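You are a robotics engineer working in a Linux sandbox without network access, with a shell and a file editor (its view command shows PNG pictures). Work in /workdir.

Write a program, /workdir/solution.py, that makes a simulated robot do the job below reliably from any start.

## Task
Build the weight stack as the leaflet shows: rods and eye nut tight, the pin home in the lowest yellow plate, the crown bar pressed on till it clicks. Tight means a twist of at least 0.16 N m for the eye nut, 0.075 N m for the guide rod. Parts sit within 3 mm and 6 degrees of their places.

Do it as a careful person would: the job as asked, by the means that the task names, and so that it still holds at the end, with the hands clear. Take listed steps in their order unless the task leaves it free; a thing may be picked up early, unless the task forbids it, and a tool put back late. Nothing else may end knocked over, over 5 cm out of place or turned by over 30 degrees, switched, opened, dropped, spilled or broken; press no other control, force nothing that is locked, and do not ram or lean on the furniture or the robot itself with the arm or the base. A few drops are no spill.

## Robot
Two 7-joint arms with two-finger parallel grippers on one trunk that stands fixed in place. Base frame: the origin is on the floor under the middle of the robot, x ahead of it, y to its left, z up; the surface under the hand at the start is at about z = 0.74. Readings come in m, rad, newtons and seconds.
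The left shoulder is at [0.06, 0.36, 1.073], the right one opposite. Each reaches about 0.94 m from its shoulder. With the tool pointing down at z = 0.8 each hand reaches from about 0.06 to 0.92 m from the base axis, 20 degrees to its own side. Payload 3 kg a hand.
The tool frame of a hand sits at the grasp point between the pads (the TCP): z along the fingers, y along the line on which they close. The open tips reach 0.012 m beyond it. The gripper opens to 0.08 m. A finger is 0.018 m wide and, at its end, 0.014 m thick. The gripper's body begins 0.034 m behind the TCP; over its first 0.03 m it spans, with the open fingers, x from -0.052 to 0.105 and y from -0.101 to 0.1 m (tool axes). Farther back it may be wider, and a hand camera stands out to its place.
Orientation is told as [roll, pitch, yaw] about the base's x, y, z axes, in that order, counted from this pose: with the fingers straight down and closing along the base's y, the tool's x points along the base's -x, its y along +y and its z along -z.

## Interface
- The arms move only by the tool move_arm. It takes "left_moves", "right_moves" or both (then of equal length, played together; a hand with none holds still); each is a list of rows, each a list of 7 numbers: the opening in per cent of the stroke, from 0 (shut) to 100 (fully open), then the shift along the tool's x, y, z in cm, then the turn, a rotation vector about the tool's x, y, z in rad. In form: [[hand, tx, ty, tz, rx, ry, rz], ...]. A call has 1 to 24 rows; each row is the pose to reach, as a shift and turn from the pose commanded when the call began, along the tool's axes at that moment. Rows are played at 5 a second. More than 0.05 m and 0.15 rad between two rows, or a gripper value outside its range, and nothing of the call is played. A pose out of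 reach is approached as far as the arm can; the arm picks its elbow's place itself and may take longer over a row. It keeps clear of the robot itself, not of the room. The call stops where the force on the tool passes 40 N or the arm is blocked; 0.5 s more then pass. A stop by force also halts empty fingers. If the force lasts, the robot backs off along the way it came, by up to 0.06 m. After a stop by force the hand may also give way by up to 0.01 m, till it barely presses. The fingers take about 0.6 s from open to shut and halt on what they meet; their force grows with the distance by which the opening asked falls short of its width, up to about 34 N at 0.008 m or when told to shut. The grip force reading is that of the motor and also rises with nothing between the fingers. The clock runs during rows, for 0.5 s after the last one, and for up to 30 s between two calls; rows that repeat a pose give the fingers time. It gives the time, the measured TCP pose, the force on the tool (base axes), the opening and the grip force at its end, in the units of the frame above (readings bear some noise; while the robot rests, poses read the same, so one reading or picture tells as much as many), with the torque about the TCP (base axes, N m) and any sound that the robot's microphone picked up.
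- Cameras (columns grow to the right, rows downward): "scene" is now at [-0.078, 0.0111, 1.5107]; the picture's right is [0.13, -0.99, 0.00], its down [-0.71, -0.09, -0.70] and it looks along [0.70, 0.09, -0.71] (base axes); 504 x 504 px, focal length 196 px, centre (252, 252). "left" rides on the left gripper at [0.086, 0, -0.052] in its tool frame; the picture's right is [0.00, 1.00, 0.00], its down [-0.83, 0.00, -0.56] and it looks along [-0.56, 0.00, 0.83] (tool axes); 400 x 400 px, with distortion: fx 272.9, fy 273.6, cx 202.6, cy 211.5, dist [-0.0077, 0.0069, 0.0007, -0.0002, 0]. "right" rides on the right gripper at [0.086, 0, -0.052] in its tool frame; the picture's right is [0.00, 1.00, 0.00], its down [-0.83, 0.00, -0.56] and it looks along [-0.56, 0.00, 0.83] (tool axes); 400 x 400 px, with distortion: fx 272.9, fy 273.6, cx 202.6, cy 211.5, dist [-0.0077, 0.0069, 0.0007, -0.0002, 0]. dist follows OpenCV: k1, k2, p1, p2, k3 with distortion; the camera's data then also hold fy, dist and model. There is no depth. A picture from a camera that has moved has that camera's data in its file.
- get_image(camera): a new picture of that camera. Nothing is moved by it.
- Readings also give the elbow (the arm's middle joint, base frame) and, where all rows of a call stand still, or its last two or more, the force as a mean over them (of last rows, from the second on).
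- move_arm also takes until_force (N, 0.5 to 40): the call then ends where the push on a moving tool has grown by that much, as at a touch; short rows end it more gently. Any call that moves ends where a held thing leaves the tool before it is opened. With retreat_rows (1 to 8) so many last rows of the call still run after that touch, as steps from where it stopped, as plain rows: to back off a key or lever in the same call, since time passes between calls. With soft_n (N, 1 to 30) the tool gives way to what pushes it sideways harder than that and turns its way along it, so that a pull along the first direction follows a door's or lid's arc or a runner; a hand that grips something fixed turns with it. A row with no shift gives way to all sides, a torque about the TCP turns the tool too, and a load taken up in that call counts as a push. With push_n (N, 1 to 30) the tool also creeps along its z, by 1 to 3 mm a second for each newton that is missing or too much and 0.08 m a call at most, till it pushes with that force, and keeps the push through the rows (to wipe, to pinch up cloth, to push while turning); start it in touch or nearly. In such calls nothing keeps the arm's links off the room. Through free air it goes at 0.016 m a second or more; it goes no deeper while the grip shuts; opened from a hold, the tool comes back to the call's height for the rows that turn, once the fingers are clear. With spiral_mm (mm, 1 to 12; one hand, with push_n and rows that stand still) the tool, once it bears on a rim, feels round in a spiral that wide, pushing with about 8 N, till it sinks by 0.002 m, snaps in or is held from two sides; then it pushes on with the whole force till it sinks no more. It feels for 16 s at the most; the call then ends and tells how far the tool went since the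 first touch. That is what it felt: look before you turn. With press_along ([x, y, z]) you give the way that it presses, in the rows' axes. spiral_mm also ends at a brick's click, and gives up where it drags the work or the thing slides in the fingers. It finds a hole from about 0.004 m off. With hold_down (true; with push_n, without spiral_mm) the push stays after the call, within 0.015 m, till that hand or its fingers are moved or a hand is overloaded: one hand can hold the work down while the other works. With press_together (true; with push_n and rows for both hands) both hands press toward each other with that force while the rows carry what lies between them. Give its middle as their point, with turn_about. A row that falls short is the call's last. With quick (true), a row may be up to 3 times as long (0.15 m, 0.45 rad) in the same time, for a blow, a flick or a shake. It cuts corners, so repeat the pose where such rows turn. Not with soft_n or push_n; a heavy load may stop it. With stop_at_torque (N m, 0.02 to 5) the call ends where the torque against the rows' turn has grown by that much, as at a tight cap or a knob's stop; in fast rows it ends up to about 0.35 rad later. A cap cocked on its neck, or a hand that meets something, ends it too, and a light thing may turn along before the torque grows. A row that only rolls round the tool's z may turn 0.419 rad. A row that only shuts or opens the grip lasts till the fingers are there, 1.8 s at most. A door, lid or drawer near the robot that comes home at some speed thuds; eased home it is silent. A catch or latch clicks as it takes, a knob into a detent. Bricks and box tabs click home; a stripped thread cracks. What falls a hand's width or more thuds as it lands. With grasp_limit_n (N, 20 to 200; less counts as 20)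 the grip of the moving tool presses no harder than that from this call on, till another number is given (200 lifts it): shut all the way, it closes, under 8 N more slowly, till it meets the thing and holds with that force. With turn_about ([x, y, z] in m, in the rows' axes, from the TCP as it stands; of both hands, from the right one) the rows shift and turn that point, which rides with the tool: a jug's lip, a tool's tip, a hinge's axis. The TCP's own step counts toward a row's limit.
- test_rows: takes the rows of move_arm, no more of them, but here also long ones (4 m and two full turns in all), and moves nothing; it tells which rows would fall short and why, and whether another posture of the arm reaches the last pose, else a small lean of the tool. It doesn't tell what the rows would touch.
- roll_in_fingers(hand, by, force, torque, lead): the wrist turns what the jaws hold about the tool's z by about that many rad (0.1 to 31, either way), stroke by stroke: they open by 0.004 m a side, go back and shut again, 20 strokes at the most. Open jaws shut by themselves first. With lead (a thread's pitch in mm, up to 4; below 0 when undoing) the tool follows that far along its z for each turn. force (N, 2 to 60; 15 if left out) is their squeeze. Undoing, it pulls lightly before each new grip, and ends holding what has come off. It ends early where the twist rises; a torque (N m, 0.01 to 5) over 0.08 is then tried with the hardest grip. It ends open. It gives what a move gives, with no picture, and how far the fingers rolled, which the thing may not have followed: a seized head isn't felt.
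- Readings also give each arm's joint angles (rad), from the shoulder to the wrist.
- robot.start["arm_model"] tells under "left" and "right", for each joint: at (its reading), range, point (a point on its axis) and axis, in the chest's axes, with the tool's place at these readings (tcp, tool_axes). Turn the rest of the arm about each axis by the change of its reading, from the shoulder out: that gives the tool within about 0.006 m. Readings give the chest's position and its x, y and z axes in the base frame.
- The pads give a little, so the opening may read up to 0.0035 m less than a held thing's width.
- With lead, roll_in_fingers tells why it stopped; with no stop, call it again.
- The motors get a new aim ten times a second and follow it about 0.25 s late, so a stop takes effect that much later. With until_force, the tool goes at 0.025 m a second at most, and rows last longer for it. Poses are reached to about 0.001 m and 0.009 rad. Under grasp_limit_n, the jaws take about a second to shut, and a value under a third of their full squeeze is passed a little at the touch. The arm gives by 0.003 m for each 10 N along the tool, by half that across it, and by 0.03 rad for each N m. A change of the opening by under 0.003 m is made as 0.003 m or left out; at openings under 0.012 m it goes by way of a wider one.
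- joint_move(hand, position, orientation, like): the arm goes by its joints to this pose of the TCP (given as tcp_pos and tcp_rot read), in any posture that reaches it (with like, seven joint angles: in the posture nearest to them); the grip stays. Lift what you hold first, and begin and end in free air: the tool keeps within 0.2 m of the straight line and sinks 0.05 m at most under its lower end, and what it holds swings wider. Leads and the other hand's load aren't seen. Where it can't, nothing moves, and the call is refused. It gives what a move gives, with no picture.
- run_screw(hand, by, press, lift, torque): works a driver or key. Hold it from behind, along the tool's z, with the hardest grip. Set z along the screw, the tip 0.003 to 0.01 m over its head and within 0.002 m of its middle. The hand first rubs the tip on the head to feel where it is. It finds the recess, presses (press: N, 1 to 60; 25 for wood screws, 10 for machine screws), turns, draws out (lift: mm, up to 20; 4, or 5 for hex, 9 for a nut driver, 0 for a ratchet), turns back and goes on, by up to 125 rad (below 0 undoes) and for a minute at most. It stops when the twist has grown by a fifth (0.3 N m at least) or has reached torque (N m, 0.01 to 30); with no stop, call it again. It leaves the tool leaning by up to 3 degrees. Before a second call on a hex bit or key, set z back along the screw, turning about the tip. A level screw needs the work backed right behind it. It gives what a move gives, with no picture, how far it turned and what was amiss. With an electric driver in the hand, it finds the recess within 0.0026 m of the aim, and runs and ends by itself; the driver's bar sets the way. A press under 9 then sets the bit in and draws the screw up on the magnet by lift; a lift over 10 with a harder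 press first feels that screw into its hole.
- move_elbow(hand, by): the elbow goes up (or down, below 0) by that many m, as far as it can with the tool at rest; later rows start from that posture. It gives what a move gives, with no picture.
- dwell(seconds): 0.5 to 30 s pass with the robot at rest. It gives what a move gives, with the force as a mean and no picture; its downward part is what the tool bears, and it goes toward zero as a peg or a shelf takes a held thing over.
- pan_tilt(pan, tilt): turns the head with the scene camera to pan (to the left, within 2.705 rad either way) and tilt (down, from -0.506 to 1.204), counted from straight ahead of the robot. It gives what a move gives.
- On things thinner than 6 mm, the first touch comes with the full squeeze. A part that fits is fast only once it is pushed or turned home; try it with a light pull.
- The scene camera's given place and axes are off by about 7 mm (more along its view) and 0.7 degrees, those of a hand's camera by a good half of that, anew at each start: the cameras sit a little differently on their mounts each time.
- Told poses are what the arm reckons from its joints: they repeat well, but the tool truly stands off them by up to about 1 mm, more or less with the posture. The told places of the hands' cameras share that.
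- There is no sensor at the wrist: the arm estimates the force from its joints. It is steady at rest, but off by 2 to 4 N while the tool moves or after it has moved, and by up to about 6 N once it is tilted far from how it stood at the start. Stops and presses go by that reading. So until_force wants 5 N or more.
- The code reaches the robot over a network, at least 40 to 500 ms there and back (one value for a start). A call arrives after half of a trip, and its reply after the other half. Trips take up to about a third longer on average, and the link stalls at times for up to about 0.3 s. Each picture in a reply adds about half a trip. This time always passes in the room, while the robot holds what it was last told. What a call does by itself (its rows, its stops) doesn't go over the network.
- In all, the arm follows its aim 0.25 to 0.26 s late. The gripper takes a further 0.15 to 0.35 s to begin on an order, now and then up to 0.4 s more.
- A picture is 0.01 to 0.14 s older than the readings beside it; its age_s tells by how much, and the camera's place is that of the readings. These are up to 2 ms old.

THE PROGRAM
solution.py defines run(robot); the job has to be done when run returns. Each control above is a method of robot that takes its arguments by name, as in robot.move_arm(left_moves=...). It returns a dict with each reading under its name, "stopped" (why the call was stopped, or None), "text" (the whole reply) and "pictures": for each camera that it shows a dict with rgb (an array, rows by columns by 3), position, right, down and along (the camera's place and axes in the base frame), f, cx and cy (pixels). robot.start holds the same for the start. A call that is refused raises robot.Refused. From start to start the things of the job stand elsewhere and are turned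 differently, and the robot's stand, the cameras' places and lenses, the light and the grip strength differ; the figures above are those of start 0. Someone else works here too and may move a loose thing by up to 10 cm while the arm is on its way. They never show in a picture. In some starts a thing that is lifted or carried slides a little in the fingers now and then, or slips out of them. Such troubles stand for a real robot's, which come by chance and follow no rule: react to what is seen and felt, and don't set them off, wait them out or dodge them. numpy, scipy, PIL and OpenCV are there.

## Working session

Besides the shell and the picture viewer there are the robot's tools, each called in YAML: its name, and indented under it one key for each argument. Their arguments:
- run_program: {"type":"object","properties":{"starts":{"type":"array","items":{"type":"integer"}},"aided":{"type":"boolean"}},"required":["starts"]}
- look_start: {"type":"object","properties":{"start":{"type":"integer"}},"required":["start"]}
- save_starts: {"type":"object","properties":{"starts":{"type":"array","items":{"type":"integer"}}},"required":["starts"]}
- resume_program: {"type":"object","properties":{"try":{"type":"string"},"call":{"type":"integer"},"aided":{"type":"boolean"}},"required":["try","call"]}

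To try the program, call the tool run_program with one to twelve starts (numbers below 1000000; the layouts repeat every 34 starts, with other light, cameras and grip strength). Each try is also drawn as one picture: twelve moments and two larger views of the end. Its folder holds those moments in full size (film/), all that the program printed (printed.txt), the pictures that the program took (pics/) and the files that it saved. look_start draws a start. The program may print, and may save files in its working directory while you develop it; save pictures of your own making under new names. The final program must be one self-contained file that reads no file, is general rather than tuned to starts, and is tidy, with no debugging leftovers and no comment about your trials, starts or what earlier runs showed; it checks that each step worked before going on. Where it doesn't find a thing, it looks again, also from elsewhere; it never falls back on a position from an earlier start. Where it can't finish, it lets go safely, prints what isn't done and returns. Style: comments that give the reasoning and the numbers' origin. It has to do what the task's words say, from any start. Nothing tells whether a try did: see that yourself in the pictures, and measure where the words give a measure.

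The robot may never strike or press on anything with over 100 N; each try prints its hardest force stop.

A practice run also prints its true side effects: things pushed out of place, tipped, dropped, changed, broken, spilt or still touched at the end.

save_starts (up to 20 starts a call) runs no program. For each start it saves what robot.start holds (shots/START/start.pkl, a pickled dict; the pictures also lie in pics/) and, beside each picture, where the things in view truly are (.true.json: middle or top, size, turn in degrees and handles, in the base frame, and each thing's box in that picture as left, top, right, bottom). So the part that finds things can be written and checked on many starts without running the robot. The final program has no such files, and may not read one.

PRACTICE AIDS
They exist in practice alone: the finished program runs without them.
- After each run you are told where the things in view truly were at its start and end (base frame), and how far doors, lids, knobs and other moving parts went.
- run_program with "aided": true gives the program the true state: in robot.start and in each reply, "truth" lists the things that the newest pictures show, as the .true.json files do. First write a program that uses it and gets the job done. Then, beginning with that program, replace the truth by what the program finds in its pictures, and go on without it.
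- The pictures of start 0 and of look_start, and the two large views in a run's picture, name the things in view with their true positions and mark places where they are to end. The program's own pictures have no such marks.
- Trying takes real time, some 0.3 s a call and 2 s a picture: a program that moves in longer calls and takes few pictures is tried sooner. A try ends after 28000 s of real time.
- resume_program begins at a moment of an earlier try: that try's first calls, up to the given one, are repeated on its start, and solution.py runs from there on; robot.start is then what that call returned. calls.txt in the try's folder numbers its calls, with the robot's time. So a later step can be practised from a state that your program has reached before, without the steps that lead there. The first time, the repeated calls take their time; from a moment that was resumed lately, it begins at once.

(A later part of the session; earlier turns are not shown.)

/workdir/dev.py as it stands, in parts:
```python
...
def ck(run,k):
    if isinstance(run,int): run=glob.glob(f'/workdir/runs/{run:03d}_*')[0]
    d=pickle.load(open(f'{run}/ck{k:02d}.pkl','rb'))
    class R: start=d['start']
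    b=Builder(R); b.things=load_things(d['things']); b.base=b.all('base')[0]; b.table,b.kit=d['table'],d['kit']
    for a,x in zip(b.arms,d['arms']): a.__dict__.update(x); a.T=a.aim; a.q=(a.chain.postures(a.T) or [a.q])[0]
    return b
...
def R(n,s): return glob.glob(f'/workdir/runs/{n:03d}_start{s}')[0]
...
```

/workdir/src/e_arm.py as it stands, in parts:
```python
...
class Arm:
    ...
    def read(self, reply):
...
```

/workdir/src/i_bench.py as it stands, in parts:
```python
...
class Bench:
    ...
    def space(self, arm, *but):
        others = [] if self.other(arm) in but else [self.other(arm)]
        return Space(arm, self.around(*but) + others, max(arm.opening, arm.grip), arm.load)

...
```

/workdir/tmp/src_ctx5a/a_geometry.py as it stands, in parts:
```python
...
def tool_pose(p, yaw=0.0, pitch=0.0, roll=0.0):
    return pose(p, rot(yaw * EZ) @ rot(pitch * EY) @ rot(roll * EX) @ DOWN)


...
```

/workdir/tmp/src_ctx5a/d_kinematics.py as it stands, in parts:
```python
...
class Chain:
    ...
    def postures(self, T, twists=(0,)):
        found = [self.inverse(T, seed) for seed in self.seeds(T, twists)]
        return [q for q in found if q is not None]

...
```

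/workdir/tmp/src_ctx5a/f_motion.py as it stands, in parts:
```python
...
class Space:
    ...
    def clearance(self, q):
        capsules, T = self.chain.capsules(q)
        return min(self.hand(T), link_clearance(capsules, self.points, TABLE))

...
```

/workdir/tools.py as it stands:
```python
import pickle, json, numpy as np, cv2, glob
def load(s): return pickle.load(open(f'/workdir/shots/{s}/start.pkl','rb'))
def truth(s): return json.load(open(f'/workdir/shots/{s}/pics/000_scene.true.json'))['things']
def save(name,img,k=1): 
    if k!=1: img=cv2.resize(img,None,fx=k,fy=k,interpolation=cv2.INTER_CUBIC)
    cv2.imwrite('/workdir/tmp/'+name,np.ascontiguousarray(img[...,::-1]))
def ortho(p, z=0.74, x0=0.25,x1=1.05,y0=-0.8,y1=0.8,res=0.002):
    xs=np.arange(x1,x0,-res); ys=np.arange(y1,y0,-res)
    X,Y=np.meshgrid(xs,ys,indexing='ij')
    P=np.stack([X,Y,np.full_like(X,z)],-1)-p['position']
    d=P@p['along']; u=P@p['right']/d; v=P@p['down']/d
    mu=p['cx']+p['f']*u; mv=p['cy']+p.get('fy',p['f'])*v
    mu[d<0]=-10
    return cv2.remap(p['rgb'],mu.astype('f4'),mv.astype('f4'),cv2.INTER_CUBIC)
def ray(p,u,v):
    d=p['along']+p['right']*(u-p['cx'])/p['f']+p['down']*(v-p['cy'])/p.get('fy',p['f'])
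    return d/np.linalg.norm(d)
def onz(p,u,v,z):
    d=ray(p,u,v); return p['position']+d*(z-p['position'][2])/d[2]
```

run_program:
  starts: [11,14,15,16,18,19,20,23,25,26,27,28]

```text
start 11: the program ran to its end; ended at 138 s after 70 calls; force stops 0; side effects: none; picture: runs/037_start11/film.png
truly, at the start (base frame, m): red stack plate middle [0.564, 0.155, 0.746], turned -4.0 degrees; red stack plate middle [0.593, -0.201, 0.746], turned -1.0 degrees; red stack plate middle [0.92, 0.411, 0.746], turned -40.0 degrees; red stack plate middle [0.723, -0.186, 0.746], turned -98.0 degrees; yellow stack plate middle [0.575, -0.141, 0.746], turned 2.0 degrees; yellow stack plate middle [0.568, 0.332, 0.746], turned 26.0 degrees; yellow stack plate middle [0.584, -0.361, 0.746], turned 15.0 degrees; green stack plate middle [0.526, 0.214, 0.746], turned -1.0 degrees; green stack plate middle [0.609, -0.275, 0.746], turned -4.0 degrees; green stack plate middle [0.686, 0.267, 0.746], turned -75.0 degrees; head plate middle [0.745, -0.345, 0.82], turned -90.0 degrees; selector pin middle [0.679, 0.154, 0.751], turned -98.0 degrees; rubber buffer middle [0.723, 0.094, 0.747], turned 153.0 degrees; rubber buffer middle [0.784, -0.22, 0.747], turned -18.0 degrees; rubber buffer middle [0.74, 0.01, 0.747], turned -59.0 degrees; rubber buffer middle [0.907, -0.315, 0.747], turned 115.0 degrees
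truly, at the end (base frame, m): red stack plate middle [0.564, 0.155, 0.746], turned -4.0 degrees; red stack plate middle [0.593, -0.201, 0.746], turned -1.0 degrees; red stack plate middle [0.92, 0.411, 0.746], turned -40.0 degrees; red stack plate middle [0.723, -0.186, 0.746], turned -98.0 degrees; yellow stack plate middle [0.575, -0.141, 0.746], turned 2.0 degrees; yellow stack plate middle [0.568, 0.332, 0.746], turned 26.0 degrees; yellow stack plate middle [0.584, -0.361, 0.746], turned 15.0 degrees; green stack plate middle [0.526, 0.214, 0.746], turned -1.0 degrees; green stack plate middle [0.609, -0.275, 0.746], turned -4.0 degrees; green stack plate middle [0.686, 0.267, 0.746], turned -75.0 degrees; head plate middle [0.745, -0.345, 0.82], turned -90.0 degrees; selector pin middle [0.679, 0.154, 0.751], turned -98.0 degrees; rubber buffer middle [0.723, 0.094, 0.747], turned 153.0 degrees; rubber buffer middle [0.784, -0.22, 0.747], turned -18.0 degrees; rubber buffer middle [0.74, 0.01, 0.747], turned -59.0 degrees; eye nut middle [0.805, -0.117, 0.748], turned 54.0 degrees
done 70 calls 137.5 s

start 14: the program ran to its end; ended at 119 s after 70 calls; force stops 0; side effects: none; picture: runs/037_start14/film.png
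truly, at the start (base frame, m): red stack plate middle [0.635, 0.264, 0.746], turned -5.0 degrees; red stack plate middle [0.889, -0.32, 0.746], turned 53.0 degrees; red stack plate middle [0.578, 0.436, 0.746], turned -149.0 degrees; red stack plate middle [0.737, -0.094, 0.746], turned -89.0 degrees; yellow stack plate middle [0.566, -0.038, 0.746], turned 5.0 degrees; yellow stack plate middle [0.656, 0.571, 0.746], turned 133.0 degrees; yellow stack plate middle [0.574, -0.275, 0.746], turned -178.0 degrees; green stack plate middle [0.614, 0.341, 0.746], turned 3.0 degrees; green stack plate middle [0.63, -0.186, 0.746], turned -9.0 degrees; green stack plate middle [0.903, 0.399, 0.746], turned 45.0 degrees; head plate middle [0.745, -0.245, 0.82], turned -90.0 degrees; selector pin middle [0.744, 0.182, 0.751], turned -96.0 degrees; rubber buffer middle [0.709, 0.01, 0.747], turned -72.0 degrees; rubber buffer middle [0.743, 0.324, 0.747], turned 180.0 degrees; rubber buffer middle [0.706, 0.094, 0.747], turned -88.0 degrees; rubber buffer middle [0.676, -0.053, 0.747], turned 127.0 degrees
truly, at the end (base frame, m): red stack plate middle [0.635, 0.264, 0.746], turned -5.0 degrees; red stack plate middle [0.889, -0.32, 0.746], turned 53.0 degrees; red stack plate middle [0.578, 0.436, 0.746], turned -149.0 degrees; red stack plate middle [0.737, -0.094, 0.746], turned -89.0 degrees; yellow stack plate middle [0.566, -0.038, 0.746], turned 5.0 degrees; yellow stack plate middle [0.656, 0.571, 0.746], turned 133.0 degrees; yellow stack plate middle [0.574, -0.275, 0.746], turned -178.0 degrees; green stack plate middle [0.614, 0.341, 0.746], turned 3.0 degrees; green stack plate middle [0.63, -0.186, 0.746], turned -9.0 degrees; green stack plate middle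 [0.903, 0.399, 0.746], turned 45.0 degrees; head plate middle [0.745, -0.245, 0.82], turned -90.0 degrees; selector pin middle [0.744, 0.182, 0.751], turned -96.0 degrees; rubber buffer middle [0.709, 0.01, 0.747], turned -72.0 degrees; rubber buffer middle [0.743, 0.324, 0.747], turned 180.0 degrees; rubber buffer middle [0.706, 0.094, 0.747], turned -88.0 degrees; rubber buffer middle [0.676, -0.053, 0.747], turned 127.0 degrees
done 70 calls 119.1 s

start 15: the program ran to its end; ended at 119 s after 70 calls; force stops 0; side effects: none; picture: runs/037_start15/film.png
truly, at the start (base frame, m): red stack plate middle [0.556, 0.164, 0.746], turned 0.0 degrees; red stack plate middle [0.564, -0.199, 0.746], turned 5.0 degrees; red stack plate middle [0.784, 0.221, 0.746], turned 98.0 degrees; red stack plate middle [0.734, -0.184, 0.746], turned -89.0 degrees; yellow stack plate middle [0.544, -0.134, 0.746], turned -4.0 degrees; yellow stack plate middle [0.545, 0.325, 0.746], turned 1.0 degrees; yellow stack plate middle [0.468, -0.343, 0.746], turned 10.0 degrees; green stack plate middle [0.581, 0.256, 0.746], turned 14.0 degrees; green stack plate middle [0.639, -0.311, 0.746], turned -159.0 degrees; green stack plate middle [0.517, 0.462, 0.746], turned -135.0 degrees; head plate middle [0.745, -0.345, 0.82], turned -90.0 degrees; selector pin middle [0.777, 0.118, 0.751], turned -102.0 degrees; rubber buffer middle [0.916, 0.273, 0.747], turned -75.0 degrees; rubber buffer middle [0.733, 0.061, 0.747], turned 138.0 degrees; rubber buffer middle [0.902, -0.246, 0.747], turned 75.0 degrees; rubber buffer middle [0.714, -0.04, 0.747], turned -63.0 degrees
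truly, at the end (base frame, m): red stack plate middle [0.556, 0.164, 0.746], turned 0.0 degrees; red stack plate middle [0.564, -0.199, 0.746], turned 5.0 degrees; red stack plate middle [0.784, 0.221, 0.746], turned 98.0 degrees; red stack plate middle [0.734, -0.184, 0.746], turned -89.0 degrees; yellow stack plate middle [0.544, -0.134, 0.746], turned -4.0 degrees; yellow stack plate middle [0.545, 0.325, 0.746], turned 1.0 degrees; yellow stack plate middle [0.468, -0.343, 0.746], turned 10.0 degrees; green stack plate middle [0.581, 0.256, 0.746], turned 14.0 degrees; green stack plate middle [0.639, -0.311, 0.746], turned -159.0 degrees; green stack plate middle [0.517, 0.462, 0.746], turned -135.0 degrees; head plate middle [0.745, -0.345, 0.82], turned -90.0 degrees; selector pin middle [0.777, 0.118, 0.751], turned -102.0 degrees; rubber buffer middle [0.916, 0.273, 0.747], turned -75.0 degrees; rubber buffer middle [0.733, 0.061, 0.747], turned 138.0 degrees; rubber buffer middle [0.902, -0.246, 0.747], turned 75.0 degrees; rubber buffer middle [0.714, -0.04, 0.747], turned -63.0 degrees
done 70 calls 119.1 s

start 16: the program ran to its end; ended at 102 s after 68 calls; force stops 0; side effects: none; picture: runs/037_start16/film.png
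truly, at the start (base frame, m): red stack plate middle [0.791, 0.4, 0.746], turned 136.0 degrees; red stack plate middle [0.841, -0.312, 0.746], turned -47.0 degrees; red stack plate middle [0.572, 0.454, 0.746], turned 160.0 degrees; red stack plate middle [0.663, -0.148, 0.746], turned -93.0 degrees; yellow stack plate middle [0.482, -0.137, 0.746], turned -41.0 degrees; yellow stack plate middle [0.396, 0.32, 0.746], turned 47.0 degrees; yellow stack plate middle [0.504, -0.331, 0.746], turned -3.0 degrees; green stack plate middle [0.74, 0.539, 0.746], turned 144.0 degrees; green stack plate middle [0.798, -0.192, 0.746], turned 176.0 degrees; green stack plate middle [0.604, 0.32, 0.746], turned -70.0 degrees; head plate middle [0.695, -0.295, 0.82], turned -90.0 degrees; selector pin middle [0.668, 0.049, 0.751], turned -98.0 degrees; rubber buffer middle [0.73, -0.014, 0.747], turned 103.0 degrees; rubber buffer middle [0.449, 0.165, 0.747], turned -64.0 degrees; rubber buffer middle [0.577, -0.234, 0.747], turned 63.0 degrees; rubber buffer middle [0.594, -0.151, 0.747], turned 74.0 degrees
truly, at the end (base frame, m): red stack plate middle [0.791, 0.4, 0.746], turned 136.0 degrees; red stack plate middle [0.841, -0.312, 0.746], turned -47.0 degrees; red stack plate middle [0.572, 0.454, 0.746], turned 160.0 degrees; red stack plate middle [0.663, -0.148, 0.746], turned -93.0 degrees; yellow stack plate middle [0.482, -0.137, 0.746], turned -41.0 degrees; yellow stack plate middle [0.396, 0.32, 0.746], turned 47.0 degrees; yellow stack plate middle [0.504, -0.331, 0.746], turned -3.0 degrees; green stack plate middle [0.74, 0.539, 0.746], turned 144.0 degrees; green stack plate middle [0.798, -0.192, 0.746], turned 176.0 degrees; green stack plate middle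 [0.604, 0.32, 0.746], turned -70.0 degrees; head plate middle [0.695, -0.295, 0.82], turned -90.0 degrees; selector pin middle [0.668, 0.049, 0.751], turned -98.0 degrees; rubber buffer middle [0.73, -0.014, 0.747], turned 103.0 degrees; rubber buffer middle [0.449, 0.165, 0.747], turned -64.0 degrees; rubber buffer middle [0.577, -0.234, 0.747], turned 63.0 degrees; rubber buffer middle [0.594, -0.151, 0.747], turned 74.0 degrees
done 68 calls 101.5 s

start 18: the program ran to its end; ended at 105 s after 68 calls; force stops 0; side effects: none; picture: runs/037_start18/film.png
truly, at the start (base frame, m): red stack plate middle [0.553, 0.325, 0.746], turned -15.0 degrees; red stack plate middle [0.556, -0.069, 0.746], turned -1.0 degrees; red stack plate middle [0.757, 0.638, 0.746], turned -13.0 degrees; red stack plate middle [0.857, -0.199, 0.746], turned 71.0 degrees; yellow stack plate middle [0.426, 0.034, 0.746], turned 44.0 degrees; yellow stack plate middle [0.462, 0.602, 0.746], turned -163.0 degrees; yellow stack plate middle [0.589, -0.223, 0.746], turned -155.0 degrees; green stack plate middle [0.533, 0.463, 0.746], turned -60.0 degrees; green stack plate middle [0.529, -0.143, 0.746], turned -3.0 degrees; green stack plate middle [0.713, 0.365, 0.746], turned -8.0 degrees; head plate middle [0.695, -0.195, 0.82], turned -90.0 degrees; selector pin middle [0.733, 0.258, 0.751], turned -120.0 degrees; rubber buffer middle [0.644, 0.466, 0.747], turned 108.0 degrees; rubber buffer middle [0.769, 0.456, 0.747], turned -119.0 degrees; rubber buffer middle [0.668, 0.195, 0.747], turned -83.0 degrees; rubber buffer middle [0.687, -0.043, 0.747], turned 69.0 degrees
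truly, at the end (base frame, m): red stack plate middle [0.553, 0.325, 0.746], turned -15.0 degrees; red stack plate middle [0.556, -0.069, 0.746], turned -1.0 degrees; red stack plate middle [0.757, 0.638, 0.746], turned -13.0 degrees; red stack plate middle [0.857, -0.199, 0.746], turned 71.0 degrees; yellow stack plate middle [0.426, 0.034, 0.746], turned 44.0 degrees; yellow stack plate middle [0.462, 0.602, 0.746], turned -163.0 degrees; yellow stack plate middle [0.589, -0.223, 0.746], turned -155.0 degrees; green stack plate middle [0.533, 0.463, 0.746], turned -60.0 degrees; green stack plate middle [0.529, -0.143, 0.746], turned -3.0 degrees; green stack plate middle [0.713, 0.365, 0.746], turned -8.0 degrees; head plate middle [0.695, -0.195, 0.82], turned -90.0 degrees; selector pin middle [0.733, 0.258, 0.751], turned -120.0 degrees; rubber buffer middle [0.644, 0.466, 0.747], turned 108.0 degrees; rubber buffer middle [0.769, 0.456, 0.747], turned -119.0 degrees; rubber buffer middle [0.668, 0.195, 0.747], turned -83.0 degrees; rubber buffer middle [0.687, -0.043, 0.747], turned 69.0 degrees
done 68 calls 104.6 s

start 19: the program ran to its end; ended at 114 s after 68 calls; force stops 0; side effects: none; picture: runs/037_start19/film.png
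truly, at the start (base frame, m): red stack plate middle [0.528, 0.318, 0.746], turned 3.0 degrees; red stack plate middle [0.491, -0.06, 0.746], turned 1.0 degrees; red stack plate middle [0.648, 0.646, 0.746], turned -164.0 degrees; red stack plate middle [0.674, -0.031, 0.746], turned -96.0 degrees; yellow stack plate middle [0.489, 0.02, 0.746], turned -3.0 degrees; yellow stack plate middle [0.519, 0.477, 0.746], turned 9.0 degrees; yellow stack plate middle [0.488, -0.219, 0.746], turned -33.0 degrees; green stack plate middle [0.523, 0.392, 0.746], turned 12.0 degrees; green stack plate middle [0.507, -0.128, 0.746], turned 2.0 degrees; green stack plate middle [0.708, 0.334, 0.746], turned -23.0 degrees; head plate middle [0.695, -0.195, 0.82], turned -90.0 degrees; selector pin middle [0.726, 0.258, 0.751], turned -84.0 degrees; rubber buffer middle [0.866, 0.446, 0.747], turned 43.0 degrees; rubber buffer middle [0.458, 0.214, 0.747], turned 51.0 degrees; rubber buffer middle [0.673, 0.072, 0.747], turned -69.0 degrees; rubber buffer middle [0.737, 0.005, 0.747], turned 111.0 degrees
truly, at the end (base frame, m): red stack plate middle [0.528, 0.318, 0.746], turned 3.0 degrees; red stack plate middle [0.491, -0.06, 0.746], turned 1.0 degrees; red stack plate middle [0.648, 0.646, 0.746], turned -164.0 degrees; red stack plate middle [0.674, -0.031, 0.746], turned -96.0 degrees; yellow stack plate middle [0.489, 0.02, 0.746], turned -3.0 degrees; yellow stack plate middle [0.519, 0.477, 0.746], turned 9.0 degrees; yellow stack plate middle [0.488, -0.219, 0.746], turned -33.0 degrees; green stack plate middle [0.523, 0.392, 0.746], turned 12.0 degrees; green stack plate middle [0.507, -0.128, 0.746], turned 2.0 degrees; green stack plate middle [0.708, 0.334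, 0.746], turned -23.0 degrees; head plate middle [0.695, -0.195, 0.82], turned -90.0 degrees; selector pin middle [0.726, 0.258, 0.751], turned -84.0 degrees; rubber buffer middle [0.866, 0.446, 0.747], turned 43.0 degrees; rubber buffer middle [0.458, 0.214, 0.747], turned 51.0 degrees; rubber buffer middle [0.673, 0.072, 0.747], turned -69.0 degrees; rubber buffer middle [0.737, 0.005, 0.747], turned 111.0 degrees
done 68 calls 114.3 s

start 20: the program ran to its end; ended at 105 s after 70 calls; force stops 0; side effects: none; picture: runs/037_start20/film.png
truly, at the start (base frame, m): red stack plate middle [0.577, 0.209, 0.746], turned 1.0 degrees; red stack plate middle [0.611, -0.162, 0.746], turned -3.0 degrees; red stack plate middle [0.642, 0.457, 0.746], turned -76.0 degrees; red stack plate middle [0.738, 0.051, 0.746], turned -71.0 degrees; yellow stack plate middle [0.623, -0.079, 0.746], turned 1.0 degrees; yellow stack plate middle [0.575, 0.349, 0.746], turned 2.0 degrees; yellow stack plate middle [0.415, -0.25, 0.746], turned 32.0 degrees; green stack plate middle [0.582, 0.287, 0.746], turned 7.0 degrees; green stack plate middle [0.571, -0.261, 0.746], turned 16.0 degrees; green stack plate middle [0.47, 0.488, 0.746], turned -114.0 degrees; head plate middle [0.745, -0.295, 0.82], turned -90.0 degrees; selector pin middle [0.691, 0.192, 0.751], turned -89.0 degrees; rubber buffer middle [0.783, 0.175, 0.747], turned 110.0 degrees; rubber buffer middle [0.884, 0.368, 0.747], turned 88.0 degrees; rubber buffer middle [0.719, 0.26, 0.747], turned 83.0 degrees; rubber buffer middle [0.868, -0.353, 0.747], turned 52.0 degrees
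truly, at the end (base frame, m): red stack plate middle [0.577, 0.209, 0.746], turned 1.0 degrees; red stack plate middle [0.611, -0.162, 0.746], turned -3.0 degrees; red stack plate middle [0.642, 0.457, 0.746], turned -76.0 degrees; red stack plate middle [0.738, 0.051, 0.746], turned -71.0 degrees; yellow stack plate middle [0.623, -0.079, 0.746], turned 1.0 degrees; yellow stack plate middle [0.575, 0.349, 0.746], turned 2.0 degrees; yellow stack plate middle [0.415, -0.25, 0.746], turned 32.0 degrees; green stack plate middle [0.582, 0.287, 0.746], turned 7.0 degrees; green stack plate middle [0.571, -0.261, 0.746], turned 16.0 degrees; green stack plate middle [0.47, 0.488, 0.746], turned -114.0 degrees; head plate middle [0.745, -0.295, 0.82], turned -90.0 degrees; selector pin middle [0.691, 0.192, 0.751], turned -89.0 degrees; rubber buffer middle [0.783, 0.175, 0.747], turned 110.0 degrees; rubber buffer middle [0.884, 0.368, 0.747], turned 88.0 degrees; rubber buffer middle [0.719, 0.26, 0.747], turned 83.0 degrees; rubber buffer middle [0.868, -0.353, 0.747], turned 52.0 degrees
done 70 calls 104.5 s

start 23: the program ran to its end; ended at 113 s after 68 calls; force stops 0; side effects: none; picture: runs/037_start23/film.png
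truly, at the start (base frame, m): red stack plate middle [0.858, 0.353, 0.746], turned -139.0 degrees; red stack plate middle [0.574, -0.247, 0.746], turned -3.0 degrees; red stack plate middle [0.588, 0.279, 0.746], turned -6.0 degrees; red stack plate middle [0.698, -0.214, 0.746], turned 77.0 degrees; yellow stack plate middle [0.548, -0.187, 0.746], turned -4.0 degrees; yellow stack plate middle [0.439, 0.28, 0.746], turned -17.0 degrees; yellow stack plate middle [0.497, -0.422, 0.746], turned -7.0 degrees; green stack plate middle [0.617, 0.177, 0.746], turned -7.0 degrees; green stack plate middle [0.466, -0.338, 0.746], turned 2.0 degrees; green stack plate middle [0.69, 0.105, 0.746], turned -180.0 degrees; head plate middle [0.695, -0.395, 0.82], turned -90.0 degrees; selector pin middle [0.681, 0.042, 0.751], turned -82.0 degrees; rubber buffer middle [0.552, 0.109, 0.747], turned -106.0 degrees; rubber buffer middle [0.556, 0.399, 0.747], turned 1.0 degrees; rubber buffer middle [0.772, 0.236, 0.747], turned 91.0 degrees; rubber buffer middle [0.797, -0.31, 0.747], turned -170.0 degrees
truly, at the end (base frame, m): red stack plate middle [0.858, 0.353, 0.746], turned -139.0 degrees; red stack plate middle [0.574, -0.247, 0.746], turned -3.0 degrees; red stack plate middle [0.588, 0.279, 0.746], turned -6.0 degrees; red stack plate middle [0.698, -0.214, 0.746], turned 77.0 degrees; yellow stack plate middle [0.548, -0.187, 0.746], turned -4.0 degrees; yellow stack plate middle [0.439, 0.28, 0.746], turned -17.0 degrees; yellow stack plate middle [0.497, -0.422, 0.746], turned -7.0 degrees; green stack plate middle [0.617, 0.177, 0.746], turned -7.0 degrees; green stack plate middle [0.466, -0.338, 0.746], turned 2.0 degrees; green stack plate middle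 [0.69, 0.105, 0.746], turned -180.0 degrees; head plate middle [0.695, -0.395, 0.82], turned -90.0 degrees; selector pin middle [0.681, 0.042, 0.751], turned -82.0 degrees; rubber buffer middle [0.552, 0.109, 0.747], turned -106.0 degrees; rubber buffer middle [0.556, 0.399, 0.747], turned 1.0 degrees; rubber buffer middle [0.772, 0.236, 0.747], turned 91.0 degrees; rubber buffer middle [0.797, -0.31, 0.747], turned -170.0 degrees
done 68 calls 113.3 s

start 25: the program ran to its end; ended at 113 s after 70 calls; force stops 0; side effects: none; picture: runs/037_start25/film.png
truly, at the start (base frame, m): red stack plate middle [0.657, 0.209, 0.746], turned 3.0 degrees; red stack plate middle [0.624, -0.161, 0.746], turned 0.0 degrees; red stack plate middle [0.662, 0.447, 0.746], turned -42.0 degrees; red stack plate middle [0.772, -0.134, 0.746], turned -91.0 degrees; yellow stack plate middle [0.657, -0.09, 0.746], turned -8.0 degrees; yellow stack plate middle [0.632, 0.351, 0.746], turned 4.0 degrees; yellow stack plate middle [0.642, -0.329, 0.746], turned -161.0 degrees; green stack plate middle [0.713, 0.279, 0.746], turned -4.0 degrees; green stack plate middle [0.59, -0.253, 0.746], turned -3.0 degrees; green stack plate middle [0.821, 0.255, 0.746], turned -86.0 degrees; head plate middle [0.795, -0.295, 0.82], turned -90.0 degrees; selector pin middle [0.793, 0.151, 0.751], turned -95.0 degrees; rubber buffer middle [0.763, 0.202, 0.747], turned 165.0 degrees; rubber buffer middle [0.755, 0.006, 0.747], turned -95.0 degrees; rubber buffer middle [0.838, -0.193, 0.747], turned 74.0 degrees; rubber buffer middle [0.92, -0.205, 0.747], turned -85.0 degrees
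truly, at the end (base frame, m): red stack plate middle [0.657, 0.209, 0.746], turned 3.0 degrees; red stack plate middle [0.624, -0.161, 0.746], turned 0.0 degrees; red stack plate middle [0.662, 0.447, 0.746], turned -42.0 degrees; red stack plate middle [0.772, -0.134, 0.746], turned -91.0 degrees; yellow stack plate middle [0.657, -0.09, 0.746], turned -8.0 degrees; yellow stack plate middle [0.632, 0.351, 0.746], turned 4.0 degrees; yellow stack plate middle [0.642, -0.329, 0.746], turned -161.0 degrees; green stack plate middle [0.713, 0.279, 0.746], turned -4.0 degrees; green stack plate middle [0.59, -0.253, 0.746], turned -3.0 degrees; green stack plate middle [0.821, 0.255, 0.746], turned -86.0 degrees; head plate middle [0.795, -0.295, 0.82], turned -90.0 degrees; selector pin middle [0.793, 0.151, 0.751], turned -95.0 degrees; rubber buffer middle [0.763, 0.202, 0.747], turned 165.0 degrees; rubber buffer middle [0.755, 0.006, 0.747], turned -95.0 degrees; rubber buffer middle [0.838, -0.193, 0.747], turned 74.0 degrees; rubber buffer middle [0.92, -0.205, 0.747], turned -85.0 degrees
done 70 calls 113.0 s

start 26: the program ran to its end; ended at 108 s after 70 calls; force stops 0; side effects: none; picture: runs/037_start26/film.png
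truly, at the start (base frame, m): red stack plate middle [0.601, 0.302, 0.746], turned 2.0 degrees; red stack plate middle [0.569, -0.057, 0.746], turned -7.0 degrees; red stack plate middle [0.527, 0.493, 0.746], turned -106.0 degrees; red stack plate middle [0.717, 0.046, 0.746], turned -90.0 degrees; yellow stack plate middle [0.6, 0.011, 0.746], turned -7.0 degrees; yellow stack plate middle [0.655, 0.641, 0.746], turned -132.0 degrees; yellow stack plate middle [0.556, -0.201, 0.746], turned -178.0 degrees; green stack plate middle [0.56, 0.369, 0.746], turned 7.0 degrees; green stack plate middle [0.612, -0.129, 0.746], turned 5.0 degrees; green stack plate middle [0.858, 0.449, 0.746], turned -137.0 degrees; head plate middle [0.745, -0.195, 0.82], turned -90.0 degrees; selector pin middle [0.746, 0.286, 0.751], turned -92.0 degrees; rubber buffer middle [0.708, 0.172, 0.747], turned -103.0 degrees; rubber buffer middle [0.692, 0.389, 0.747], turned 66.0 degrees; rubber buffer middle [0.68, 0.458, 0.747], turned -99.0 degrees; rubber buffer middle [0.781, -0.081, 0.747], turned 42.0 degrees
truly, at the end (base frame, m): red stack plate middle [0.601, 0.302, 0.746], turned 2.0 degrees; red stack plate middle [0.569, -0.057, 0.746], turned -7.0 degrees; red stack plate middle [0.527, 0.493, 0.746], turned -106.0 degrees; red stack plate middle [0.717, 0.046, 0.746], turned -90.0 degrees; yellow stack plate middle [0.6, 0.011, 0.746], turned -7.0 degrees; yellow stack plate middle [0.655, 0.641, 0.746], turned -132.0 degrees; yellow stack plate middle [0.556, -0.201, 0.746], turned -178.0 degrees; green stack plate middle [0.56, 0.369, 0.746], turned 7.0 degrees; green stack plate middle [0.612, -0.129, 0.746], turned 5.0 degrees; green stack plate middle [0.858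, 0.449, 0.746], turned -137.0 degrees; head plate middle [0.745, -0.195, 0.82], turned -90.0 degrees; selector pin middle [0.746, 0.286, 0.751], turned -92.0 degrees; rubber buffer middle [0.708, 0.172, 0.747], turned -103.0 degrees; rubber buffer middle [0.692, 0.389, 0.747], turned 66.0 degrees; rubber buffer middle [0.68, 0.458, 0.747], turned -99.0 degrees; rubber buffer middle [0.781, -0.081, 0.747], turned 42.0 degrees
done 70 calls 107.6 s

start 27: the program ran to its end; ended at 130 s after 71 calls; force stops 0; side effects: none; picture: runs/037_start27/film.png
truly, at the start (base frame, m): red stack plate middle [0.599, 0.205, 0.746], turned 8.0 degrees; red stack plate middle [0.583, -0.16, 0.746], turned -7.0 degrees; red stack plate middle [0.569, 0.508, 0.746], turned -110.0 degrees; red stack plate middle [0.727, -0.132, 0.746], turned -96.0 degrees; yellow stack plate middle [0.424, -0.033, 0.746], turned -178.0 degrees; yellow stack plate middle [0.797, 0.546, 0.746], turned -83.0 degrees; yellow stack plate middle [0.435, -0.287, 0.746], turned -155.0 degrees; green stack plate middle [0.466, 0.301, 0.746], turned 148.0 degrees; green stack plate middle [0.587, -0.224, 0.746], turned -2.0 degrees; green stack plate middle [0.751, 0.252, 0.746], turned -56.0 degrees; head plate middle [0.745, -0.295, 0.82], turned -90.0 degrees; selector pin middle [0.805, 0.093, 0.751], turned -72.0 degrees; rubber buffer middle [0.792, -0.123, 0.747], turned 55.0 degrees; rubber buffer middle [0.864, 0.323, 0.747], turned 39.0 degrees; rubber buffer middle [0.498, 0.105, 0.747], turned 106.0 degrees; rubber buffer middle [0.656, -0.289, 0.747], turned 17.0 degrees
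truly, at the end (base frame, m): red stack plate middle [0.599, 0.205, 0.746], turned 8.0 degrees; red stack plate middle [0.583, -0.16, 0.746], turned -7.0 degrees; red stack plate middle [0.569, 0.508, 0.746], turned -110.0 degrees; red stack plate middle [0.727, -0.132, 0.746], turned -96.0 degrees; yellow stack plate middle [0.424, -0.033, 0.746], turned -178.0 degrees; yellow stack plate middle [0.797, 0.546, 0.746], turned -83.0 degrees; yellow stack plate middle [0.435, -0.287, 0.746], turned -155.0 degrees; green stack plate middle [0.466, 0.301, 0.746], turned 148.0 degrees; green stack plate middle [0.587, -0.224, 0.746], turned -2.0 degrees; green stack plate middle [0.751, 0.252, 0.746], turned -56.0 degrees; head plate middle [0.745, -0.295, 0.82], turned -90.0 degrees; selector pin middle [0.805, 0.093, 0.751], turned -72.0 degrees; rubber buffer middle [0.864, 0.323, 0.747], turned 39.0 degrees; rubber buffer middle [0.498, 0.105, 0.747], turned 106.0 degrees; rubber buffer middle [0.656, -0.289, 0.747], turned 17.0 degrees; eye nut middle [0.662, -0.093, 0.748], turned 8.0 degrees
done 71 calls 129.5 s

start 28: the program ran to its end; ended at 132 s after 70 calls; force stops 0; side effects: none; picture: runs/037_start28/film.png
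truly, at the start (base frame, m): red stack plate middle [0.89, 0.361, 0.746], turned 55.0 degrees; red stack plate middle [0.551, -0.086, 0.746], turned 2.0 degrees; red stack plate middle [0.591, 0.414, 0.746], turned -6.0 degrees; red stack plate middle [0.73, -0.145, 0.746], turned -90.0 degrees; yellow stack plate middle [0.872, -0.26, 0.746], turned 99.0 degrees; yellow stack plate middle [0.596, 0.345, 0.746], turned 0.0 degrees; yellow stack plate middle [0.568, -0.303, 0.746], turned -14.0 degrees; green stack plate middle [0.603, 0.244, 0.746], turned -20.0 degrees; green stack plate middle [0.552, -0.196, 0.746], turned -19.0 degrees; green stack plate middle [0.589, 0.536, 0.746], turned 15.0 degrees; head plate middle [0.745, -0.295, 0.82], turned -90.0 degrees; selector pin middle [0.728, 0.205, 0.751], turned -78.0 degrees; rubber buffer middle [0.71, -0.036, 0.747], turned 8.0 degrees; rubber buffer middle [0.789, -0.12, 0.747], turned -10.0 degrees; rubber buffer middle [0.709, 0.271, 0.747], turned -30.0 degrees; rubber buffer middle [0.808, -0.333, 0.747], turned 78.0 degrees
truly, at the end (base frame, m): red stack plate middle [0.89, 0.361, 0.746], turned 55.0 degrees; red stack plate middle [0.551, -0.086, 0.746], turned 2.0 degrees; red stack plate middle [0.591, 0.414, 0.746], turned -6.0 degrees; red stack plate middle [0.73, -0.145, 0.746], turned -90.0 degrees; yellow stack plate middle [0.872, -0.26, 0.746], turned 99.0 degrees; yellow stack plate middle [0.596, 0.345, 0.746], turned 0.0 degrees; yellow stack plate middle [0.568, -0.303, 0.746], turned -14.0 degrees; green stack plate middle [0.603, 0.244, 0.746], turned -20.0 degrees; green stack plate middle [0.552, -0.196, 0.746], turned -19.0 degrees; green stack plate middle [0.589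, 0.536, 0.746], turned 15.0 degrees; head plate middle [0.745, -0.295, 0.82], turned -90.0 degrees; selector pin middle [0.728, 0.205, 0.751], turned -78.0 degrees; rubber buffer middle [0.71, -0.036, 0.747], turned 8.0 degrees; rubber buffer middle [0.709, 0.271, 0.747], turned -30.0 degrees; rubber buffer middle [0.808, -0.333, 0.747], turned 78.0 degrees; eye nut middle [0.788, -0.182, 0.748], turned -64.0 degrees
done 70 calls 131.8 s
```

```bash
cd /workdir; for d in runs/037_*; do echo -n "$(basename $d) "; grep -o "missing.*" $d/log.txt; done; ls runs/*/ck01.pkl | wc -l; ls runs/*_start1/ck01.pkl; python3 - <<'E'
exec(open('/workdir/dev.py').read())
b=ck(R(35,0),1); sp=b.space(b.left)
t=time.time()
for i in range(200): sp.clearance(b.left.q)
print('clearance ms',(time.time()-t)*5, len(sp.points))
T=tool_pose((.6,.2,.8)); t=time.time()
for i in range(50): b.left.chain.postures(T)
print('posture ms',(time.time()-t)*20)
print(b.left.chain.low,b.left.chain.high,b.right.chain.low,b.right.chain.high,b.left.q,b.right.q)
E
python3 -c "import numba" ; nproc
```

```text
037_start11 missing [] bias [ 0.387 -1.056 -0.287]
037_start14 missing [] bias [ 0.593 -0.586 -0.407]
037_start15 missing [] bias [-0.188 -1.062 -0.516]
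037_start16 missing [] bias [-0.49   0.127 -0.728]
037_start18 missing [] bias [ 0.8    0.643 -0.739]
037_start19 missing [] bias [-0.582  0.274  0.118]
037_start20 missing [] bias [ 0.679 -0.088 -0.246]
037_start23 missing [] bias [-0.69  -0.189  0.066]
037_start25 missing [] bias [-0.785  0.429 -0.617]
037_start26 missing [] bias [0.777 0.222 0.258]
037_start27 missing [] bias [-0.007  0.453 -0.38 ]
037_start28 missing [] bias [-0.369 -0.083 -0.258]
25
runs/024_start1/ck01.pkl
clearance ms 4.397976398468018 12251
posture ms 1.2243032455444336
[-2.8623 -1.7279 -2.8623  0.1047 -2.8623 -0.576  -3.6477] [2.8623 1.7279 2.8623 3.0369 2.8623 3.1241 2.0769] [-2.8623 -1.7279 -2.8623  0.1047 -2.8623 -0.576  -3.6477] [2.8623 1.7279 2.8623 3.0369 2.8623 3.1241 2.0769] [-0.1861 -0.7247  0.0002  2.7069  0.      1.1595 -0.1865] [-0.1872 -0.7223  0.0001  2.7029  0.      1.1609 -0.1866]
2Traceback (most recent call last):
  File "<string>", line 1, in <module>
    import numba
ModuleNotFoundError: No module named 'numba'
```

```bash
cd /workdir; for s in 0 2 4 6 7 8 10 13 21 22 30 31; do echo "== $s: $(awk '$4=="confirm" && ($6<0.5 && $5!="nut" || $6<0.4) {printf "%s%s %s %s; ",$1,$3,$5,$6}' runs/035_start$s/log.txt) | max anchor shift $(grep ' anchor ' runs/035_start$s/log.txt | python3 -c "
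import sys,re
v=[[float(x) for x in re.findall(r'\[([^\]]*)\]',l)[1].split()] for l in sys.stdin]
import numpy as np
print(np.round(np.percentile(np.abs(v),[50,95,100],axis=0).T,1).tolist())")"; done; grep -h " touch rod" runs/035_start*/log.txt | cut -c1-90 | head -50
```

```text
== 0: [99v32] crown 0.1014;  | max anchor shift [[0.3, 0.6, 0.6], [0.4, 1.0, 1.0], [0.3, 1.1, 1.1]]
== 2: [200v49] buffer 0;  | max anchor shift [[0.7, 1.6, 1.7], [0.4, 1.0, 1.4], [0.6, 2.0, 2.4]]
== 4:  | max anchor shift [[0.8, 1.7, 2.2], [0.3, 0.6, 0.8], [0.4, 1.1, 1.9]]
== 6: [87v29] red 0.08029;  | max anchor shift [[0.2, 0.6, 0.7], [0.3, 0.8, 0.8], [0.3, 0.9, 1.0]]
== 7: [577v95] green 0.4672;  | max anchor shift [[0.2, 0.5, 0.7], [0.2, 0.7, 1.1], [0.6, 1.0, 2.7]]
== 8:  | max anchor shift [[0.3, 0.7, 0.7], [0.2, 0.7, 0.8], [0.3, 1.0, 1.3]]
== 10:  | max anchor shift [[0.4, 1.4, 1.4], [0.5, 1.4, 2.0], [0.3, 1.6, 2.6]]
== 13: [150v46] red 0.1387;  | max anchor shift [[0.3, 0.6, 0.7], [0.2, 0.6, 0.7], [0.3, 0.9, 1.9]]
== 21: [210v50] buffer 0.05484;  | max anchor shift [[0.2, 0.4, 0.4], [0.2, 0.6, 0.6], [0.4, 0.9, 1.1]]
== 22: [1044v175] nut 0.03719412;  | max anchor shift [[1.1, 2.4, 2.7], [1.0, 1.5, 1.8], [0.5, 5.1, 9.0]]
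== 30:  | max anchor shift [[0.3, 0.6, 0.6], [0.5, 0.9, 0.9], [0.3, 0.4, 0.5]]
== 31: [130v39] crown 0.4124; [326v76] red 0.1314;  | max anchor shift [[0.2, 0.5, 0.6], [0.2, 0.5, 0.9], [0.5, 1.1, 1.2]]
[128 208s v38] touch rod [-0.244 -0.328 -0.926] [ 2.9 -0.8 -2.2]
[163 413s v43] touch rod [ 0.  -0.8 -3.5] [-1.4  0.9  0. ]
[129 213s v35] touch rod [ 1.3 -1.  -2.7] [-1.1 -2.4 -1.6]
[164 420s v40] touch rod [ 2.5 -0.1 -3. ] [ 0.5 -0.8 -3.9]
[219 457s v64] touch rod [ 0.815 -0.732 -1.207] [-2.2 -2.4 -2.5]
[254 665s v69] touch rod [ 0.6 -0.2 -1.9] [-0.1 -2.8 -1.8]
[152 284s v42] touch rod [ 1.203 -1.181 -1.033] [-4.5  4.1 -1.3]
[185 483s v47] touch rod [-1.007 -0.74  -1.106] [ 0.1 -0.5 -3. ]
[161 300s v43] touch rod [ 0.5 -0.2 -4.4] [-0.1  1.  -0.6]
[195 504s v48] touch rod [ 0.3  0.2 -3.9] [-0.2  0.3 -1.5]
[125 255s v35] touch rod [1.1 0.3 4.7] [-0.2  0.2  1.1]
[127 275s v35] touch rod [ 0.4 -1.5  4.7] [-0.5  0.  -0.8]
[129 294s v35] touch rod [ 1.2 -5.2  4.6] [-0.3  0.7  1. ]
[145 338s v37] touch rod [1.1 2.5 2.7] [-0.7 -0.2 -1.4]
[147 357s v37] touch rod [ 1.9 -0.9  2.5] [-0.9 -0.1  0.9]
[149 376s v37] touch rod [ 2.7 -3.7  2.5] [0.3 0.2 1.2]
[166 421s v39] touch rod [0.9 2.6 2.2] [-1.4 -0.5 -1.7]
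[168 440s v39] touch rod [ 0.4 -1.5  2.1] [-0.3  0.3  0.6]
[170 460s v39] touch rod [ 1.5 -1.8 -1.4] [-6.1  3.5  0.3]
[202 731s v44] touch rod [0.7 1.7 1.3] [-0.7  0.2 -0.9]
[204 750s v44] touch rod [ 1.247 -1.442  0.641] [-3.1  0.5 -2. ]
[206 764s v44] touch rod [ 3.7 -0.5 -2.1] [-2.1  0.2  0.5]
[143 259s v38] touch rod [-0.2 -0.8 -4.7] [ 1.1  1.4 -2.2]
[231 438s v61] touch rod [ 1.271 -0.738  0.884] [-0.8  0.7 -1.9]
[233 445s v61] touch rod [ 1.2 -0.9 -1.9] [-3.7  1.   2.1]
[266 644s v66] touch rod [ 0.8  0.3 -5. ] [ 3.   0.5 -1.7]
[164 347s v41] touch rod [ 0.2 -0.9 -3.5] [-0.1 -2.8 -1.9]
[199 556s v46] touch rod [-0.4 -0.8  2.1] [ 1.9 -1.8 -1.1]
[201 575s v46] touch rod [ 2.5 -0.8  1.4] [ 0.5 -0.4  0.9]
[203 593s v46] touch rod [ 6.1 -1.2  1. ] [ 0.5 -0.4  0.6]
[219 634s v48] touch rod [-2.8  1.7  2.5] [-0.1 -1.2 -2.7]
[221 653s v48] touch rod [-3.2 -0.3 -1.4] [ 6.5 -2.6 -3.6]
[150 280s v41] touch rod [ 0.681 -0.397 -1.166] [-2.2 -1.3 -3.5]
[184 485s v46] touch rod [-0.5 -0.2  1.6] [-0.3 -0.8 -1.5]
[186 504s v46] touch rod [ 2.3 -0.7  1.2] [ 0.5  0.1 -1.7]
[188 522s v46] touch rod [ 4.3 -0.1  0.8] [-1.3  0.2  0.4]
[204 564s v48] touch rod [-1.2 -0.1 -2.5] [-0.2  1.8 -2.9]
[148 276s v37] touch rod [-0.155 -0.261 -0.541] [ 0.1 -0.3 -1.9]
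[182 483s v42] touch rod [-0.375 -0.737 -1.355] [-0.1  1.  -3. ]
[169 325s v42] touch rod [ 0.8 -0.3 -2.9] [-2.3 -0.7 -1.5]
[204 531s v47] touch rod [ 0.3 -0.  -3.5] [ 0.7 -0.1 -2.3]
```

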